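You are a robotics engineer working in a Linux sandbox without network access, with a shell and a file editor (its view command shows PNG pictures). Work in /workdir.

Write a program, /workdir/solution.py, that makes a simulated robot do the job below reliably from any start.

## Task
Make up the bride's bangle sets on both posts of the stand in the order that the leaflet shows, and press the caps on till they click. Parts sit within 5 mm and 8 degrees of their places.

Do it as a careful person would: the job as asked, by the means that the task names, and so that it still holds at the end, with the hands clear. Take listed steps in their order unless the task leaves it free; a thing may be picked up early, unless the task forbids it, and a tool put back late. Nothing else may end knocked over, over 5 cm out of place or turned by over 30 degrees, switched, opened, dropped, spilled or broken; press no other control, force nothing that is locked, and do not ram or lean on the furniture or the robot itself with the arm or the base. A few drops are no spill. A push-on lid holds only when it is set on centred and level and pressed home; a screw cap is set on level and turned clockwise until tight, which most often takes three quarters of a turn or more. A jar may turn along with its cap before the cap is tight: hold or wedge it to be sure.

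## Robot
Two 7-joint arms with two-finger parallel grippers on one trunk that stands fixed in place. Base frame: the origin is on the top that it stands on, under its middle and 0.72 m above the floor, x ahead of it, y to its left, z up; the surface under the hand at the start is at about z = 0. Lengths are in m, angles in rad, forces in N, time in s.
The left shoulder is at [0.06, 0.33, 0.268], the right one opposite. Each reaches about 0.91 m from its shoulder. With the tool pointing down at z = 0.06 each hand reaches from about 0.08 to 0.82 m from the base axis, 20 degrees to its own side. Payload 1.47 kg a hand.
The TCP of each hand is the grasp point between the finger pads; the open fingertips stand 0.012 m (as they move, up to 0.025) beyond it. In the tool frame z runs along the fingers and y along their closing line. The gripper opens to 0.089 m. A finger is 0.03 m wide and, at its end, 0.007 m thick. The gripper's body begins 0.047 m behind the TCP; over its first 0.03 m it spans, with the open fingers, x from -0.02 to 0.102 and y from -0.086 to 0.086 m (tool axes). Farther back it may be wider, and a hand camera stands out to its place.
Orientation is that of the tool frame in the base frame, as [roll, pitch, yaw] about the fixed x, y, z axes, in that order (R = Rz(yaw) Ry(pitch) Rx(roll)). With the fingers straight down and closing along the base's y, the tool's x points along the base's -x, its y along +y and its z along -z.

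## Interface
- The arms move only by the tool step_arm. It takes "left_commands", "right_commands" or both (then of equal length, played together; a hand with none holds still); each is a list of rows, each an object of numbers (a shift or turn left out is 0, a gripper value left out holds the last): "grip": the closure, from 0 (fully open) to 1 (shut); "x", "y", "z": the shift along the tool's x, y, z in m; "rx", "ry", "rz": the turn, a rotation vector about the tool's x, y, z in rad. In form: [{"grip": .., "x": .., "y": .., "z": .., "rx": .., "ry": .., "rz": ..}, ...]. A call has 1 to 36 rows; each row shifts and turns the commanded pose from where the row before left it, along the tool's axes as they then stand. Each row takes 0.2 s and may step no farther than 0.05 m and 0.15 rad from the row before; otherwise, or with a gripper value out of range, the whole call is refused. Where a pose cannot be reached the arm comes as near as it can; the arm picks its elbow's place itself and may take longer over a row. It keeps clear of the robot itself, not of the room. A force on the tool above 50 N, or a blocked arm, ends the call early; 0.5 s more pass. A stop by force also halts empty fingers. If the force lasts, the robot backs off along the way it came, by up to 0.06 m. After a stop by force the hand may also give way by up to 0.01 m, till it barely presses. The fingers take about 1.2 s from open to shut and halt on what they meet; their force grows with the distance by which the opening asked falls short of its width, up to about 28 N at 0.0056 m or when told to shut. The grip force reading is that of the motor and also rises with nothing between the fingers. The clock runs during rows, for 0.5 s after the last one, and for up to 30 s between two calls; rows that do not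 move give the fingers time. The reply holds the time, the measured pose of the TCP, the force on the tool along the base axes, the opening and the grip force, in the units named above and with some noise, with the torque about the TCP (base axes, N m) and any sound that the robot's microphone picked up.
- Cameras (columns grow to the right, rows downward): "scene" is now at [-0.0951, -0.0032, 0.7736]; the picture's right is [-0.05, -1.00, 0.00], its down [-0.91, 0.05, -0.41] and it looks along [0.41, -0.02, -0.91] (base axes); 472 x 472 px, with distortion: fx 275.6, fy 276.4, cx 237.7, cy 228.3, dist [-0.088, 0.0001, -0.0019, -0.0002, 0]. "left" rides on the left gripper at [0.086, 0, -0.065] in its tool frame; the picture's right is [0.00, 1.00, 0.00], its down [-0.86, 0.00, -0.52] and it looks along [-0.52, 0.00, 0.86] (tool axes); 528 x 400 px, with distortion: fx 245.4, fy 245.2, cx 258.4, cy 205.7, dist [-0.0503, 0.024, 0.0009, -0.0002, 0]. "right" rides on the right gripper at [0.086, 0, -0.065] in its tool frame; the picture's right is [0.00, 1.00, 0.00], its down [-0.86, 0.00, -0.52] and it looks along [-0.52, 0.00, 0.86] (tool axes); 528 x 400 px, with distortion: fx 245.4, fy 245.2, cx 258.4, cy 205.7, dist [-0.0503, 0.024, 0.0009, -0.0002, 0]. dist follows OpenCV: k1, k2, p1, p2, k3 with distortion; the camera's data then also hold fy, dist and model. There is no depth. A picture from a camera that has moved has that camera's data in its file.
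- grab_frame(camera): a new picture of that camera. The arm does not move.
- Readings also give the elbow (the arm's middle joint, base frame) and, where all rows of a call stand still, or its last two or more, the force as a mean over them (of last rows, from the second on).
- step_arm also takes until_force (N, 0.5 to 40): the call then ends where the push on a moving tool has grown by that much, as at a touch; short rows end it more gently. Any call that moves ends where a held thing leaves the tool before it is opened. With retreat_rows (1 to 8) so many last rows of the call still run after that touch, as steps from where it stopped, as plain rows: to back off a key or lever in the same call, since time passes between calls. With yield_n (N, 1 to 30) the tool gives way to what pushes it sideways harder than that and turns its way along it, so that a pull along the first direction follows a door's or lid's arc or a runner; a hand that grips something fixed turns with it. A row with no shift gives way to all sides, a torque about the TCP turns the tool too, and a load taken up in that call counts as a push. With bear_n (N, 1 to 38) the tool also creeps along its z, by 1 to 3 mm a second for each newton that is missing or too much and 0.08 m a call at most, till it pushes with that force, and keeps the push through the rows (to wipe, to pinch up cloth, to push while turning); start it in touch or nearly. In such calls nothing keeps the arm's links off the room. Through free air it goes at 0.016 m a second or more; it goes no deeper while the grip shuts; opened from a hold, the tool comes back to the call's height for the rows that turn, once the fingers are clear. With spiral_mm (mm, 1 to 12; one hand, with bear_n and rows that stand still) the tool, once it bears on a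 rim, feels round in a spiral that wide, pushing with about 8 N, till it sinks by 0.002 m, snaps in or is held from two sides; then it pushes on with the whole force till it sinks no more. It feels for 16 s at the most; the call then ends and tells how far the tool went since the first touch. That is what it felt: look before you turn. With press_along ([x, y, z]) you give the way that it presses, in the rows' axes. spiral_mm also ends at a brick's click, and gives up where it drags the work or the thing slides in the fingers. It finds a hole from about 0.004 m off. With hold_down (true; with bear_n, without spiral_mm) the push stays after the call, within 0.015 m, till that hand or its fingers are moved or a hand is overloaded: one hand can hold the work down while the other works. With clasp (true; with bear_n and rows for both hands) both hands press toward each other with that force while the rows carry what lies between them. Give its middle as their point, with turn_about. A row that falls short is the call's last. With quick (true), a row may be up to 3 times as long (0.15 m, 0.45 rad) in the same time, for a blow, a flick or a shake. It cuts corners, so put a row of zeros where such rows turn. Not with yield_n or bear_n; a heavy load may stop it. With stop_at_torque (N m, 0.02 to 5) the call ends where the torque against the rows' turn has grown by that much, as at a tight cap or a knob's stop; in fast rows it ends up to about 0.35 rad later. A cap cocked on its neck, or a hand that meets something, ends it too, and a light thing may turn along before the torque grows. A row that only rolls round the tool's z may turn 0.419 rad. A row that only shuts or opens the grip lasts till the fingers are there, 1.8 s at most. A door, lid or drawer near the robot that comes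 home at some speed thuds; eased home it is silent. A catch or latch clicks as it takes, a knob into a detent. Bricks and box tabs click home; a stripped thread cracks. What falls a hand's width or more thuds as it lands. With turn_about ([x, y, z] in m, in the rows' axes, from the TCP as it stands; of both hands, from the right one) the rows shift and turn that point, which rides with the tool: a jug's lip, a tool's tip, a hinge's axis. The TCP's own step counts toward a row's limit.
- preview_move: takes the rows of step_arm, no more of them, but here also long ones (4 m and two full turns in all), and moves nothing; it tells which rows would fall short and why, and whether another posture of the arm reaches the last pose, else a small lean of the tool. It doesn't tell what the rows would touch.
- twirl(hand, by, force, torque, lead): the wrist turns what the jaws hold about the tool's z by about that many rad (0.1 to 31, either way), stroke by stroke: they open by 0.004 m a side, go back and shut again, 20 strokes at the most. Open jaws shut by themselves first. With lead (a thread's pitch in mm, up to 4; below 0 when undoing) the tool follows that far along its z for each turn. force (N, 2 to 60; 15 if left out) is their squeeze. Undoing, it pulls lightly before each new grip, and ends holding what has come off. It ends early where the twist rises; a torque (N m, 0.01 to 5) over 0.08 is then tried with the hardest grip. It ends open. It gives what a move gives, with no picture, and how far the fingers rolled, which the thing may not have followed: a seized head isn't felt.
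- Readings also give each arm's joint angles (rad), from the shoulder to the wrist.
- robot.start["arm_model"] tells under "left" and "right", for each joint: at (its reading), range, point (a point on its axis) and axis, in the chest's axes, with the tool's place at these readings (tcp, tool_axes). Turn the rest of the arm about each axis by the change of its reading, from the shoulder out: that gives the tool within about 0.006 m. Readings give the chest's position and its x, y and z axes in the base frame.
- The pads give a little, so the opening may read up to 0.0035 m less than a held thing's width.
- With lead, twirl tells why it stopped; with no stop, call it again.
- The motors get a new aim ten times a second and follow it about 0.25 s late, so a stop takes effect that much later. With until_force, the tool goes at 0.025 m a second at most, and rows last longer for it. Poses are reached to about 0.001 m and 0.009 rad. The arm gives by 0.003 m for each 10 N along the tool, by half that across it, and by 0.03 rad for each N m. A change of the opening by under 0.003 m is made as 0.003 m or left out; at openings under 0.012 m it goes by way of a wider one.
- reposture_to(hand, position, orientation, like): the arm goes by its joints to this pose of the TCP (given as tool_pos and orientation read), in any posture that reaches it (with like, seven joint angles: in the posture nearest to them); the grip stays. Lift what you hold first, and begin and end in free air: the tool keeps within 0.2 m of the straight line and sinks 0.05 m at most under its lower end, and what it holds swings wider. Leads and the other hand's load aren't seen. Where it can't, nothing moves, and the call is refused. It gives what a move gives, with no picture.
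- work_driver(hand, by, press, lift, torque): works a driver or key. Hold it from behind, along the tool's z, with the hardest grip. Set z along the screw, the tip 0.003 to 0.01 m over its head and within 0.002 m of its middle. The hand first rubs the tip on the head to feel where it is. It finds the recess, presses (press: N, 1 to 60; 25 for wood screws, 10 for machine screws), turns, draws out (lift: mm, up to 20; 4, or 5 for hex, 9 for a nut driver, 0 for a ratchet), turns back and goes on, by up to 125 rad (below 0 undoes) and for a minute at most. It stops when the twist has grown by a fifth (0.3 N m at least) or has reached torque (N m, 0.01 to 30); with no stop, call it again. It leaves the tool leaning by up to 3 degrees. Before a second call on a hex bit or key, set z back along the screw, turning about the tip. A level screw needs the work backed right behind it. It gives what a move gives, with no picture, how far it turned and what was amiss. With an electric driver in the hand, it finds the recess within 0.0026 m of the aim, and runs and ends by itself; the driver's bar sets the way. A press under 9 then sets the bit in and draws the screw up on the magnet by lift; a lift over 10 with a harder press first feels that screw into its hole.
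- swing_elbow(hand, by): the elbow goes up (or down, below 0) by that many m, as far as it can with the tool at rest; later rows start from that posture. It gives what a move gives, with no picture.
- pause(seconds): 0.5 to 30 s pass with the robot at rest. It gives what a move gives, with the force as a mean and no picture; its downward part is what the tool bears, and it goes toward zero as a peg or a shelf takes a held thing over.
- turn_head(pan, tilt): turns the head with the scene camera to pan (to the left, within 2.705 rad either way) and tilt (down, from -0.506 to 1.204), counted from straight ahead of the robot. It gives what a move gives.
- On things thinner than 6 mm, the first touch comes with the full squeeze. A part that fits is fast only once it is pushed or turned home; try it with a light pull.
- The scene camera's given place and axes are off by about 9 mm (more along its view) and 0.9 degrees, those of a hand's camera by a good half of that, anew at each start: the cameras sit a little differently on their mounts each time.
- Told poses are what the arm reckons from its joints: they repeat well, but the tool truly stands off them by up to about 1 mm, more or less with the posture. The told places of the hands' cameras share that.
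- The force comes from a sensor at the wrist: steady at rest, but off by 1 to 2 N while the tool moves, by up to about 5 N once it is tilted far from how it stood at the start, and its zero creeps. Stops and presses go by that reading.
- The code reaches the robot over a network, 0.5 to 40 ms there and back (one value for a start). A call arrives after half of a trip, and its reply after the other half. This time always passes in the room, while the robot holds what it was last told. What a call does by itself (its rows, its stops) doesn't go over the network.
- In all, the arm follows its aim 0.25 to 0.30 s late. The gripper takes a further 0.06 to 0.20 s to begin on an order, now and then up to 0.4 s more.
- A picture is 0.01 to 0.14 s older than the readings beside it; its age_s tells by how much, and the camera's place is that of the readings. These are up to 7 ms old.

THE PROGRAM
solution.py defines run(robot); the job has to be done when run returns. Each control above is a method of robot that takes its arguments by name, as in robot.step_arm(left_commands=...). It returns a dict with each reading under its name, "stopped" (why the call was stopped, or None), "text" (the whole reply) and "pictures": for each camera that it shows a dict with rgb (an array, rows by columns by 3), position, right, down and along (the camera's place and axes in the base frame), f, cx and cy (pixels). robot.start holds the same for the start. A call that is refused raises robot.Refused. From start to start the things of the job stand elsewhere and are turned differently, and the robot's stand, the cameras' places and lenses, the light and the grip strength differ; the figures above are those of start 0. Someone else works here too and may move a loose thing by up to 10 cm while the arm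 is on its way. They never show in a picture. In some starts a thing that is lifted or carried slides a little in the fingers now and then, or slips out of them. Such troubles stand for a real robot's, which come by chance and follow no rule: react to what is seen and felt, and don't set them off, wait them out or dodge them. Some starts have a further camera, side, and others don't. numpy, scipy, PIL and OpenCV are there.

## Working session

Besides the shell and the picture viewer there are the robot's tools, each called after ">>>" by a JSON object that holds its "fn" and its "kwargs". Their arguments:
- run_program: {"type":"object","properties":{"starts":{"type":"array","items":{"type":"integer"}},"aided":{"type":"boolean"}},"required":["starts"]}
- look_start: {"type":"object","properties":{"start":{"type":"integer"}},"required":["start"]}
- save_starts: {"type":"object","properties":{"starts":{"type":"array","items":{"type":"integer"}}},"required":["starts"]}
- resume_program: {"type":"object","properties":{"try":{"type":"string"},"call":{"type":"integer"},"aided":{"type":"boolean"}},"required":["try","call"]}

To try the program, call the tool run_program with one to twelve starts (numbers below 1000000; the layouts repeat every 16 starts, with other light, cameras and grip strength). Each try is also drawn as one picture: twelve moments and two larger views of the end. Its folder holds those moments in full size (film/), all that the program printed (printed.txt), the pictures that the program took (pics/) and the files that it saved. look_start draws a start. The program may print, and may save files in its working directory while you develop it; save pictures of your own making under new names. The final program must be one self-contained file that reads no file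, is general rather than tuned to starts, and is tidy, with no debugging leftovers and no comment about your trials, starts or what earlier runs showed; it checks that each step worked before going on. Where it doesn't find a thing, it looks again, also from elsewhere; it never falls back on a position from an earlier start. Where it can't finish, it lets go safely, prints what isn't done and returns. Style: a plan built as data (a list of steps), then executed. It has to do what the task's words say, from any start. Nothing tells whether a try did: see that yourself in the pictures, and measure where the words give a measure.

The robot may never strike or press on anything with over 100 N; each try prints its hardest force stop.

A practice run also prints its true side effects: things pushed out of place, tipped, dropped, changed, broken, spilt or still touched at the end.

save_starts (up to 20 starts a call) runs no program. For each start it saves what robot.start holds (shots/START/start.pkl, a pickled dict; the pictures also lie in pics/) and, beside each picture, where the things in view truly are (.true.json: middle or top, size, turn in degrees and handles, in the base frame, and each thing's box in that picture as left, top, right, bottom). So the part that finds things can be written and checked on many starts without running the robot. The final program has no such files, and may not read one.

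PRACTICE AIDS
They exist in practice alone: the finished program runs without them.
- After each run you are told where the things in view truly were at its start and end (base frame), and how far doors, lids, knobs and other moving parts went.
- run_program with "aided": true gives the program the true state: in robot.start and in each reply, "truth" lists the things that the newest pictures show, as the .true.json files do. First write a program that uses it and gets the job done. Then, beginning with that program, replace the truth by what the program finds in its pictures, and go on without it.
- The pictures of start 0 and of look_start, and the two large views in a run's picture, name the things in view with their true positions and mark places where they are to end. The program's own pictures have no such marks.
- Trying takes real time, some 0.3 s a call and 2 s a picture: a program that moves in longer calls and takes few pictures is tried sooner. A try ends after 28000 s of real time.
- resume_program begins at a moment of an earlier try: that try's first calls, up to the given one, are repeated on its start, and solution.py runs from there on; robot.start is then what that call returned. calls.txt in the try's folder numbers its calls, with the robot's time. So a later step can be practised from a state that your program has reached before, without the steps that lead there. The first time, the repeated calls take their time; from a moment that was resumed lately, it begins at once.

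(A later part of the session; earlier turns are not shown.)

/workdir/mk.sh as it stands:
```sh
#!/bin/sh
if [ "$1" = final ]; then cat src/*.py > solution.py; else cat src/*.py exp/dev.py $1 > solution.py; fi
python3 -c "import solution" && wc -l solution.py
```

>>> {"fn": "resume_program", "kwargs": {"try": "033_start25017", "call": 313}}

```text
start 25017: the program ran to its end; ended at 445 s after 33 calls; force stops 0; side effects: none; picture: runs/035_start25017/film.png
truly, at the start (base frame, m): kara bangle middle [0.229, -0.317, 0.008], turned -50.0 degrees; kara bangle middle [0.171, -0.577, 0.008], turned 97.0 degrees; lac bangle middle [0.109, -0.846, 0.006], turned 32.0 degrees; lac bangle middle [0.34, -0.113, 0.006], turned 24.0 degrees; lac bangle middle [0.251, -0.678, 0.006], turned 168.0 degrees; lac bangle middle [0.106, -0.225, 0.006], turned 48.0 degrees; pearl bangle middle [0.06, -0.629, 0.006], turned 133.0 degrees; pearl bangle middle [0.355, -0.212, 0.006], turned 159.0 degrees; lac bangle middle [0.264, -0.956, 0.006], turned 166.0 degrees; lac bangle middle [0.141, -0.07, 0.006], turned 96.0 degrees; kara bangle middle [0.385, -0.402, 0.008], turned -80.0 degrees; kara bangle middle [0.409, -0.644, 0.008], turned -56.0 degrees; post cap middle [0.155, -0.457, 0.013], turned -42.0 degrees; post cap middle [0.341, -0.773, 0.013], turned 101.0 degrees; candle middle [0.385, 0.045, 0.039], turned 180.0 degrees; candle middle [0.445, 0.045, 0.039], turned 180.0 degrees
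truly, at the end (base frame, m): kara bangle middle [0.274, -0.458, 0.092], turned -95.0 degrees; kara bangle middle [0.275, -0.573, 0.028], turned -171.0 degrees; lac bangle middle [0.274, -0.574, 0.042], turned 46.0 degrees; lac bangle middle [0.274, -0.458, 0.042], turned -49.0 degrees; lac bangle middle [0.274, -0.574, 0.054], turned -165.0 degrees; lac bangle middle [0.276, -0.458, 0.054], turned 1.0 degrees; pearl bangle middle [0.273, -0.573, 0.066], turned -167.0 degrees; pearl bangle middle [0.274, -0.457, 0.066], turned 84.0 degrees; lac bangle middle [0.275, -0.574, 0.078], turned -180.0 degrees; lac bangle middle [0.274, -0.457, 0.078], turned 81.0 degrees; kara bangle middle [0.275, -0.458, 0.028], turned -108.0 degrees; kara bangle middle [0.274, -0.573, 0.092], turned -57.0 degrees; post cap middle [0.275, -0.457, 0.116], turned -116.0 degrees; post cap middle [0.275, -0.573, 0.116], turned 56.0 degrees; bridal bangle stand middle [0.275, -0.515, 0.057], turned -90.0 degrees; leaflet middle [0.613, -0.578, 0.133], turned -93.0 degrees
Both bangle sets are made up.
```

```bash
cd /workdir && grep -v "TEXT" runs/035_start25017/log.txt | cut -c1-200; ./mk.sh final; awk 'length>120' solution.py | wc -l; python3 -m pyflakes solution.py 2>&1 | head; cat src/c_see.py | sed -n 1,330p
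```

```text
 405.4  398 HOP right 2 77 [ 0.05 -0.43  0.21  2.25  0.09  1.31  1.79]
 406.1  399 look 0 right ['search', 'look_for_parts']
 406.1  399 look_for_parts {} 0
 408.4  401 HOP right 2 77 [-0.4  -0.02 -0.06  1.74  0.02  1.47  1.15]
 409.9  402 HOP right 2 77 [-1.18  0.45 -0.    1.25  0.    1.44  0.39]
 410.7  403 look 1 right ['search', 'look_for_parts']
 410.7  404 look_for_parts {} 0
 413.5  406 HOP right 3 79 [-0.7  -0.94  0.01  2.56  0.    1.51  0.09]
 414.2  407 look 2 right ['search', 'look_for_parts']
 414.2  407 look_for_parts {'cap': 1} 0
 414.2  408 choose_grasp cap [ 0.185  -0.3947  0.    ] 1 ('right', 0.0, 0.4, 5.1)
 419.3  411 HOP right 5 35 [ 0.3  -1.   -0.96  2.67 -0.47  1.54 -2.24]
 420.0  413 look 3 right ['look_again', 'look_for_parts']
 420.0  413 look_for_parts {'cap': 1} 0
 423.4  415 move right off [-0.7 -0.2 -0.8] F [ 0.  -0.2 -0.1]
 428.4  421 HOP right 3 20 [-0.52 -0.84 -0.65  2.78 -0.08  1.16 -1.72]
 429.1  422 look 4 right ['put_on', 'line_up']
 429.1  422 fit_held cap 0.52 [-0.1 -0.1  0.   0. ]
 429.1  422 fit_post 1 post 0.63 [ 0.275  -0.4574] [-0.7 -1.1]
 433.3  430 call step_arm stopped in row 6 (right hand): the force on the tool changed by as much as was asked; the commanded pose now lies on the row's line, as far along as the tool got None [array(
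 433.3  430 move right off [ 4.3  0.5 -9.4] F [-0.2  0.4 -0.1]
 438.4  465 call step_arm None snap [array([-0.14,  0.3 ,  0.58]), array([-6.33,  7.3 , 15.99])] [0.0889, 0.0218] [array([0.2998, 0.3298, 0.3797]), array([ 0.267 , -0.4655,  0.1373])]
 443.1  474 HOP right 3 28 [-0.26 -0.69 -0.13  2.82 -0.09  1.01 -1.1 ]
 443.8  475 look 5 right ['look_at_stack', 'look_from']
 443.8  475 fit_post 1 cap 0.66 [ 0.2748 -0.457 ] [-0.2  0.4]
 443.8  475 fit_post 1 cap 0.66 [ 0.2748 -0.457 ] [0. 0.]
 445.1  476 PRINT Both bangle sets are made up.
1597 solution.py
0
python3.13: No module named pyflakes
# ---------------------------------------------------------------- pictures

class View:
    """One picture with its camera. mount corrects the camera's place: a shift and a turn in its own axes."""

    def __init__(self, picture, mount=np.zeros(6)):
        self.rgb = np.asarray(picture["rgb"], np.float32)
        self.focal = np.array([picture["f"], picture.get("fy", picture["f"])])
        self.centre = np.array([picture["cx"], picture["cy"]])
        self.lens = np.array(picture.get("dist", np.zeros(5)), float)
        axes = np.transpose([picture["right"], picture["down"], picture["along"]])
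        self.told = np.array(picture["position"]), Rotation.from_matrix(axes).as_matrix()
        self.edge_fields = {}
        self.remount(mount)

    def remount(self, mount):
        position, axes = self.told
        self.eye, self.axes = position + axes @ mount[:3], axes @ spin(mount[3:])
        return self

    def project(self, points):
        """Pixels of points; those out of the lens's field land far outside the picture."""
        local = (points - self.eye) @ self.axes
        depth = np.maximum(local[..., 2], 1e-3)
        x, y = np.clip(local[..., 0] / depth, -9, 9), np.clip(local[..., 1] / depth, -9, 9)
        k1, k2, p1, p2, k3 = self.lens
        r2 = np.minimum(x * x + y * y, 2.5)
        scale = 1 + r2 * (k1 + r2 * (k2 + r2 * k3)) + 2 * (p1 * y + p2 * x)
        return np.stack([x * scale + p2 * r2, y * scale + p1 * r2], -1) * self.focal + self.centre

    def frames(self, points, border=3):
        pixels = self.project(points)
        return ((pixels > border) & (pixels < np.array(self.rgb.shape[1::-1]) - 1 - border)).all(-1)

    def colours(self, points):
        return read_pixels(self.rgb, self.project(points))

    def white(self):
        """The tone of the brighter half of the picture, which is mostly bench top."""
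        shades = tones(self.rgb[::4, ::4])
        return np.median(shades[shades[..., 0] >= np.median(shades[..., 0])], 0)

    def edge_match(self, points, tangents, blur):
        """How well the picture's edges run through the points along the tangents, from -1 to 1."""
        if blur not in self.edge_fields:
            self.edge_fields[blur] = edge_field(self.rgb, blur)
        pixels = self.project(points)
        dx, dy = np.moveaxis(self.project(points + 1e-3 * tangents) - pixels, -1, 0)
        edges = read_pixels(self.edge_fields[blur], pixels)
        return (edges[..., 0] * (dy * dy - dx * dx) - edges[..., 1] * 2 * dx * dy) / (dx * dx + dy * dy + 1e-9)


def read_pixels(image, pixels):
    flat = pixels.reshape(-1, 2).astype(np.float32)
    rows = np.resize(flat, (len(flat) // 1024 + 1, 1024, 2))
    values = cv2.remap(image, rows, None, cv2.INTER_LINEAR).reshape(-1, image.shape[2])
    return values[:len(flat)].reshape(pixels.shape[:-1] + image.shape[2:])


def tones(rgb):
    """Lightness, redness and yellowness on a log scale, where light and colour cast only add a constant."""
    r, g, b = np.moveaxis(np.log(rgb + 8), -1, 0)
    return np.stack([(r + g + b) / 3, r - g, g - b], -1)


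def edge_field(rgb, blur, faint=0.06):
    """Edges as the cosine and sine of twice their normal's angle, scaled from 0 (none) to 1 (strong)."""
    smooth = cv2.GaussianBlur(2 * rgb - rgb.mean(2, keepdims=True), (0, 0), blur)    # colour outweighs shadow
    gx, gy = (cv2.Scharr(smooth, -1, 1 - i, i, scale=1 / 32) for i in (0, 1))
    xx, xy, yy = (gx * gx).mean(2), (gx * gy).mean(2), (gy * gy).mean(2)
    strength = np.sqrt(xx + yy) + 1e-6
    floor = faint * (cv2.GaussianBlur(rgb.mean(2), (0, 0), 6) + 30) / np.hypot(blur, 1)
    return (np.dstack([xx - yy, 2 * xy]) / (strength * (strength + floor))[..., None]).astype(np.float32)


def grid(*axes):
    return np.stack(np.meshgrid(*axes, indexing="ij"), -1)


def climb(score, start, spans, steps, rounds=5, tries=3):
    """The best place within the spans round start: a grid search, then ever finer steps from its peaks."""
    steps = np.array(steps, float)
    places = start + grid(*(step * np.arange(-round(span / step), round(span / step) + 1)
                            for span, step in zip(spans, steps)))
    flat = places.reshape(-1, len(steps))
    scores = np.concatenate([score(flat[i:i + 1000], True) for i in range(0, len(flat), 1000)])
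    peaks = np.flatnonzero(scores == ndimage.maximum_filter(scores.reshape(places.shape[:-1]), 3).ravel())
    around = grid(*[(0, -1, 1)] * len(steps)).reshape(-1, len(steps)) * steps
    best = flat[peaks[np.argsort(-scores[peaks])[:tries]]]
    for turn in range(1, rounds + 1):
        near = best[:, None] + around * 0.6 ** turn
        scores = score(near.reshape(-1, len(steps)), False).reshape(near.shape[:2])
        best = near[np.arange(len(best)), scores.argmax(1)]
    return best[scores.max(1).argmax()], scores.max()


# ---------------------------------------------------------------- round things

GOOD_MATCH = 0.35
OUTER, INNER, WHOLE = 1, -1, 0      # where a rim shows: on the wall that faces out or in, or all round


def rims(kind):
    """The circular edges of a thing as (radius, height above its foot, where it shows)."""
    if kind == "post":
        return ((PIN_RADIUS, PIN_TOP, WHOLE), (PIN_RADIUS, POST_TOP, OUTER),
                (CROWN_RADIUS, POST_TOP, WHOLE), (POST_RADIUS, POST_SHOULDER, WHOLE))
    if kind == "cap":
        return (CAP_RADIUS, CAP_RIM, INNER), (CAP_RADIUS, 0.6 * CAP_RIM, OUTER), (KNOB_CROWN, HEIGHT[kind], INNER)
    return ((BANGLE_RIM, HEIGHT[kind], WHOLE), (BANGLE_INNER, HEIGHT[kind], WHOLE),
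            (BANGLE_RIM, 0, OUTER), (BANGLE_INNER, 0, INNER))


def spokes(axis, count=48):
    """Directions all round an axis that stands roughly upright."""
    angles = np.arange(count)[:, None] * 2 * np.pi / count
    across = unit(np.cross((0.0, 1.0, 0.0), axis))[..., None, :]
    return np.cos(angles) * across + np.sin(angles) * np.cross(axis[..., None, :], across)


def rim_match(view, kind, feet, axes, blur):
    """How well the picture's edges fit a round thing, for a batch of its poses."""
    out = spokes(axes)
    tangents = np.cross(axes[..., None, :], out)
    total = count = 0
    for radius, height, side in rims(kind):
        points = (feet + height * axes)[:, None] + radius * out
        facing = (unit(view.eye - points) * out).sum(-1)
        weight = np.clip(0.5 + 10 * side * facing, 0, 1) if side else np.ones_like(facing)
        total, count = total + (weight * view.edge_match(points, tangents, blur)).sum(1), count + weight.sum(1)
    return total / count


def fit_upright(view, kind, foot, span):
    """Where a round thing stands near foot, at that height, and how well it fits there."""
    def score(places, coarse):
        return rim_match(view, kind, np.insert(places, 2, foot[2], 1), UP, 1.2 if coarse else 0.7)

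    step = 1.6 * norm(foot + UP * rims(kind)[0][1] - view.eye) / view.focal[0]
    place, match = climb(score, foot[:2], (span, span), (step, step))
    return at_height(place, foot[2]), match


def fit_post(view, near, span):
    """How well a post fits near a place, where it stands and what shows at its top: "post" or "cap"."""
    fits = [(*fit_upright(view, top, at_height(near, z), span), top) for top, z in (("post", 0), ("cap", POST_TOP))]
    foot, match, top = max(fits, key=lambda fit: fit[1])
    return match, at_height(foot, 0), top


def fit_posts(view, near):
    """Both posts of a stand that may have been shifted and turned a little; None unless both show."""
    best_match, best = GOOD_MATCH, None
    for first in near:
        guesses = near + fit_post(view, first, 0.11)[1] - first
        matches, posts, _ = zip(*(fit_post(view, guess, 0.035) for guess in guesses))
        if min(matches) > best_match and abs(norm(posts[1] - posts[0]) - POST_SPACING) < 0.01:
            best_match, best = min(matches), np.array(posts)
    return best


def is_purple(shades):
    light, red, yellow = np.moveaxis(shades, -1, 0)
    return (light < -0.3) & (red - 1.5 * yellow > 0.28) & (yellow < 0.1) & (red > 0.13) & (red < 0.9)


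def stack_height(view, foot):
    """How high the bangles reach on a post: the level below which its near side is no longer purple."""
    out = spokes(UP)
    out = out[out[:, :2] @ unit((view.eye - foot)[:2]) > 0.7]
    levels = np.arange(POST_SHOULDER, PLATE_TOP - 0.005, -0.001)
    crown = circle_tone(view, at_height(foot, POST_TOP), 0.017)
    wall = foot + POST_RADIUS * out + levels[:, None, None] * UP
    light, red, yellow = np.moveaxis(tones(view.colours(wall)) - crown, -1, 0)
    bare = (red < 0.25) & (yellow < 0.3) & (yellow - red + 0.15 * light < 0.42)
    return levels[np.cumsum(bare.mean(1) - 0.6).argmax()]


def spot_posts(view):
    """Rough places of the posts, from right to left, and how well purple patches fill their outlines."""
    purple = is_purple(tones(cv2.GaussianBlur(view.rgb, (0, 0), 1)) - view.white())
    purple = ndimage.binary_fill_holes(ndimage.binary_opening(purple, iterations=2)).astype(np.float32)[..., None]
    feet = grid(np.arange(-0.1, 0.65, 0.005), np.arange(-1.1, 1.1, 0.005), 0.0).reshape(-1, 3)
    middle = (PLATE_TOP + POST_TOP) / 2 * UP
    feet = feet[read_pixels(purple, view.project(feet + middle))[:, 0] > 0.5]
    out = spokes(UP, 16)
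    facing = unit((view.eye - feet)[:, :2]) @ out[:, :2].T
    outline = POST_RADIUS * out - np.clip(facing / 0.3, -1, 1)[..., None] * (POST_TOP - PLATE_TOP) / 2 * UP
    within, without = (read_pixels(purple, view.project(feet[:, None] + middle + scale * outline)).mean((1, 2))
                       for scale in (0.7, 1.35))
    best = np.argsort(without - within)[:1000]
    feet, fill = feet[best], (within - without)[best]
    apart = feet - feet[:, None]
    pairs = np.minimum(fill, fill[:, None]) * (np.abs(norm(apart) - POST_SPACING) < 0.009) * (apart[..., 1] > 0)
    if not pairs.size:
        return 0.0, None
    return pairs.max(), feet[list(np.unravel_index(pairs.argmax(), pairs.shape))]


def calibrate(views, posts):
    """The mount of a hand camera and the places of the posts, from views of the stand from all round."""
    mount = np.zeros(6)
    for span in (0.02, 0.003):
        sightings = []
        for view in views:
            for post, guess in enumerate(posts):
                foot, match = fit_upright(view.remount(mount), "post", guess, span)
                if match > GOOD_MATCH:
                    sightings.append((view, post, view.project(foot + UP * PIN_TOP)))
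        if len(sightings) < 7:
            raise Trouble("the posts were not seen from enough sides")

        def errors(x):
            pins = np.insert(x[6:].reshape(2, 2), 2, PIN_TOP, 1)
            off = [view.remount(x[:6]).project(pins[post]) - pixel for view, post, pixel in sightings]
            spacing = (norm(pins[1] - pins[0]) - POST_SPACING) / 0.0005
            return np.concatenate(off + [x[:3] / 0.008, x[3:6] / 0.012, [spacing]])

        x = least_squares(errors, np.append(mount, posts[:, :2]), loss="soft_l1", x_scale=0.001).x
        mount, posts = x[:6], np.insert(x[6:].reshape(2, 2), 2, 0, 1)
    if np.quantile(np.abs(errors(x)), 0.9) > 2.5:
        raise Trouble("the pictures of the stand do not agree")
    return mount, posts


def fit_held(view, kind, tool, hold):
    """How a part sits in the fingers, near where it sat, and how well it fits there."""
    def score(holds, coarse):
        moved = np.minimum(np.abs(holds - hold) / (0.004, 0.004, 0.004, 0.1), 1).sum(1)
        return rim_match(view, kind, *held_pose(tool, holds), 1.5 if coarse else 0.8) - 0.04 * moved

    return climb(score, hold, (0.012, 0, 0.007, 0.3), (0.001, 0.001, 0.001, 0.05), rounds=7, tries=5)


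def held_pose(tool, hold):
    """Foot and axis of a held part; a hold is its foot in the tool frame and the lean that sets it level."""
    position, axes = tool
    return position + hold[..., :3] @ axes.T, -(axes @ rot(1, -hold[..., 3]))[..., 2]


def name_colour(shades, plain):
    """The kind of bangle that has these tones; plain is the most colour that pearl may show."""
    colours = shades[:, 1:]
    red, yellow = np.median(colours[norm(colours) >= np.quantile(norm(colours), 0.6)], 0)
    if red < -0.25 * plain and yellow > 0:
        return "green"
    if np.hypot(red, yellow) < plain:
        return "pearl"
    return "gold" if yellow > 0.6 * red else "red"


def bangle_colour(view, foot, axis, white):
    """The kind of a bangle, by its top and by the walls that face the camera."""
    out = spokes(axis)
    facing = (out @ (view.eye - foot) > BANGLE_OUTER)[:, None]
    walls = np.where(facing, BANGLE_OUTER, BANGLE_INNER) * out + 0.007 * axis
    top = (BANGLE_OUTER + BANGLE_INNER) / 2 * out + 0.012 * axis
    return name_colour(tones(view.colours(foot + np.vstack([walls, top[::2]]))) - white, 0.34)


def circle_tone(view, middle, radius):
    return np.median(tones(view.colours(middle + radius * spokes(UP))), 0)


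def identify(view, spot):
    """The part that lies at a round spot, or None."""
    ground = circle_tone(view, spot, 0.046)
    light, red, _ = circle_tone(view, spot + CAP_RIM * UP, 0.013) - ground
    kind = "cap" if light < -0.5 and red > 0.27 else "pearl"
    foot, match = fit_upright(view, kind, spot, 0.007)
    if kind != "cap":
        kind = bangle_colour(view, foot, UP, ground)
        foot, match = fit_upright(view, kind, spot, 0.007)
    glare = unit(view.eye - foot)[2] > 0.975
    return Part(Counter({kind: (norm(view.eye - foot) + glare) ** -2}), foot) if match > 0.42 else None


def round_spots(view, z):
    """Places where the picture, seen from straight above, has edges that run round like a part's."""
    pitch = 0.00125
    along = np.arange(-0.42, 0.42, pitch)
    plan = grid(view.eye[0] + along, view.eye[1] + along, z + 0.008)[:, :, 0]
    edges = edge_field(view.colours(plan), 1.0) * view.frames(plan)[..., None]
    y, x = np.moveaxis(pitch * grid(np.arange(-28, 29), np.arange(-28, 29)), -1, 0)
    band = np.abs(np.hypot(x, y) - 0.030) < 0.0035
    angle = 2 * np.arctan2(y, x)
    votes = sum(cv2.filter2D(edges[..., i], -1, band * wave(angle) / band.sum())
                for i, wave in enumerate((np.cos, np.sin)))
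    peaks = (votes == ndimage.maximum_filter(votes, 31)) & (votes > 0.25)
    return plan[peaks] - 0.008 * UP


def fit_stray(views, kind, place, posts):
    """The part near a place that rests on something or hangs on a post's top, by several views; or None."""
    def foot_and_tilt(poses):
        tilts = spin(np.insert(poses[..., 3:], 2, 0, -1))
        return poses[..., :3] - HEIGHT[kind] / 2 * tilts[..., 2], tilts

    def score(poses, coarse):
        feet, tilts = foot_and_tilt(poses)
        return np.mean([rim_match(view, kind, feet, tilts[..., 2], 1.5 if coarse else 0.8) for view in views], 0)

    # A pose is the part's middle and its turns about x and y.
    guesses = [np.append(at_height(spot, 0.02), (0, 0)) for view in views for spot in round_spots(view, 0.012)
               if norm(spot - place) < 0.17]
    out = spokes(UP)
    for post, (aside, z, tilt) in product(posts, ((0.0135, 0.093, 0.9), (0.007, 0.101, 0.35))):
        hanging = np.hstack([post + aside * out + z * UP, tilt * np.cross(UP, out)[:, :2]])
        guesses.append(hanging[score(hanging, True).argmax()])
    best_match, best = 0.44, None
    for guess in guesses:
        pose, match = climb(score, guess, (.006, .006, .008, .4, .4), (.002, .002, .004, .2, .2))
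        if match < best_match - 0.05:
            continue
        pose, match = climb(score, pose, (.002, .002, .004, .35, .35), (.001, .001, .002, .07, .07))
        foot, tilt = foot_and_tilt(pose)
        colours = [bangle_colour(view, foot, tilt[:, 2], view.white()) for view in views]
        if match > best_match and kind in colours + ["cap"] and is_astray(kind, foot, tilt[:, 2], posts):
            best_match, best = match, Part(Counter({kind: 1}), foot, tilt)
    return best


def is_astray(kind, foot, axis, posts):
    """Whether a part can be in this pose, and is then neither flat on the bench nor properly on a post."""
    rim = foot + BANGLE_RIM * spokes(axis)
    post = min(posts, key=lambda post: norm(post - foot))
    possible = column_gap(rim, post, POST_RADIUS, POST_TOP).min() > -0.002 and rim[:, 2].min() > -0.003
    on_post = norm((post - foot)[:2]) < 0.02 and (kind == "cap" or rim[:, 2].max() < POST_SHOULDER)
    return possible and not on_post and rim[:, 2].max() > 0.009
```

```bash
cd /workdir && sed -n 331,600p src/c_see.py
```

```text
# ---------------------------------------------------------------- the leaflet

# Places on the card, from 0 to 1; boxes are (left, top, right, bottom).
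FIRST_ICON, PANEL_SIZE = (0.234, 0.134), (0.24, 0.29)
CARD_AND_PLAN = ((0, 0, 1, 1), (0.56, 0.734, 0.92, 0.966))
UPPER_PANELS = ((0.26, 0.10, 0.50, 0.39), (0.50, 0.10, 0.74, 0.39), (0.74, 0.10, 0.98, 0.39))


def on_leaflet(poses, marks):
    """Base-frame points of marks (right, down; from 0 to 1) on the leaflet, for a batch of (x, y, yaw)."""
    rise = (1 - marks[..., 1]) * LEAFLET_HEIGHT
    local = np.stack([rise * np.tan(LEAFLET_LEAN), (0.5 - marks[..., 0]) * LEAFLET_WIDTH, rise], -1)
    return local @ rot(2, -poses[..., 2]) + (poses * (1, 1, 0))[..., None, :]


def fit_leaflet(view, guess, spans, boxes):
    """The leaflet's pose near a guess, from the edges of some boxes on it, and how well they fit."""
    corners = np.array([[(left, top), (right, top), (right, bottom), (left, bottom)]
                        for left, top, right, bottom in boxes])
    sides = np.roll(corners, 1, 1) - corners
    shares = np.linspace(0.06, 0.94, 9)[:, None, None, None]
    marks, onward = ((corners + share * sides).reshape(-1, 2) for share in (shares, shares + 0.01))

    def score(poses, coarse):
        points = on_leaflet(poses, marks)
        return view.edge_match(points, unit(on_leaflet(poses, onward) - points), 3.0 if coarse else 1.2).mean(1)

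    return climb(score, guess, spans, (0.006, 0.006, 0.03), rounds=7, tries=6)


def read_order(view, pose):
    """The bangles from the lowest up, by the colour of the icons in panels 2 to 7; None unless all show."""
    patch = grid(*[np.linspace(-0.022, 0.022, 15)] * 2).reshape(-1, 2)
    order = []
    for panel in range(1, 1 + LAYERS):
        middle = np.add(FIRST_ICON, np.multiply(PANEL_SIZE, (panel % 4, panel // 4)))
        icon, paper = (on_leaflet(pose, middle + patch + (aside, 0)) for aside in (0, -0.1 if panel % 4 else 0.09))
        if not view.frames(icon).all():
            return None
        order.append(name_colour(tones(view.colours(icon)) - np.median(tones(view.colours(paper)), 0), 0.17))
    return order
```

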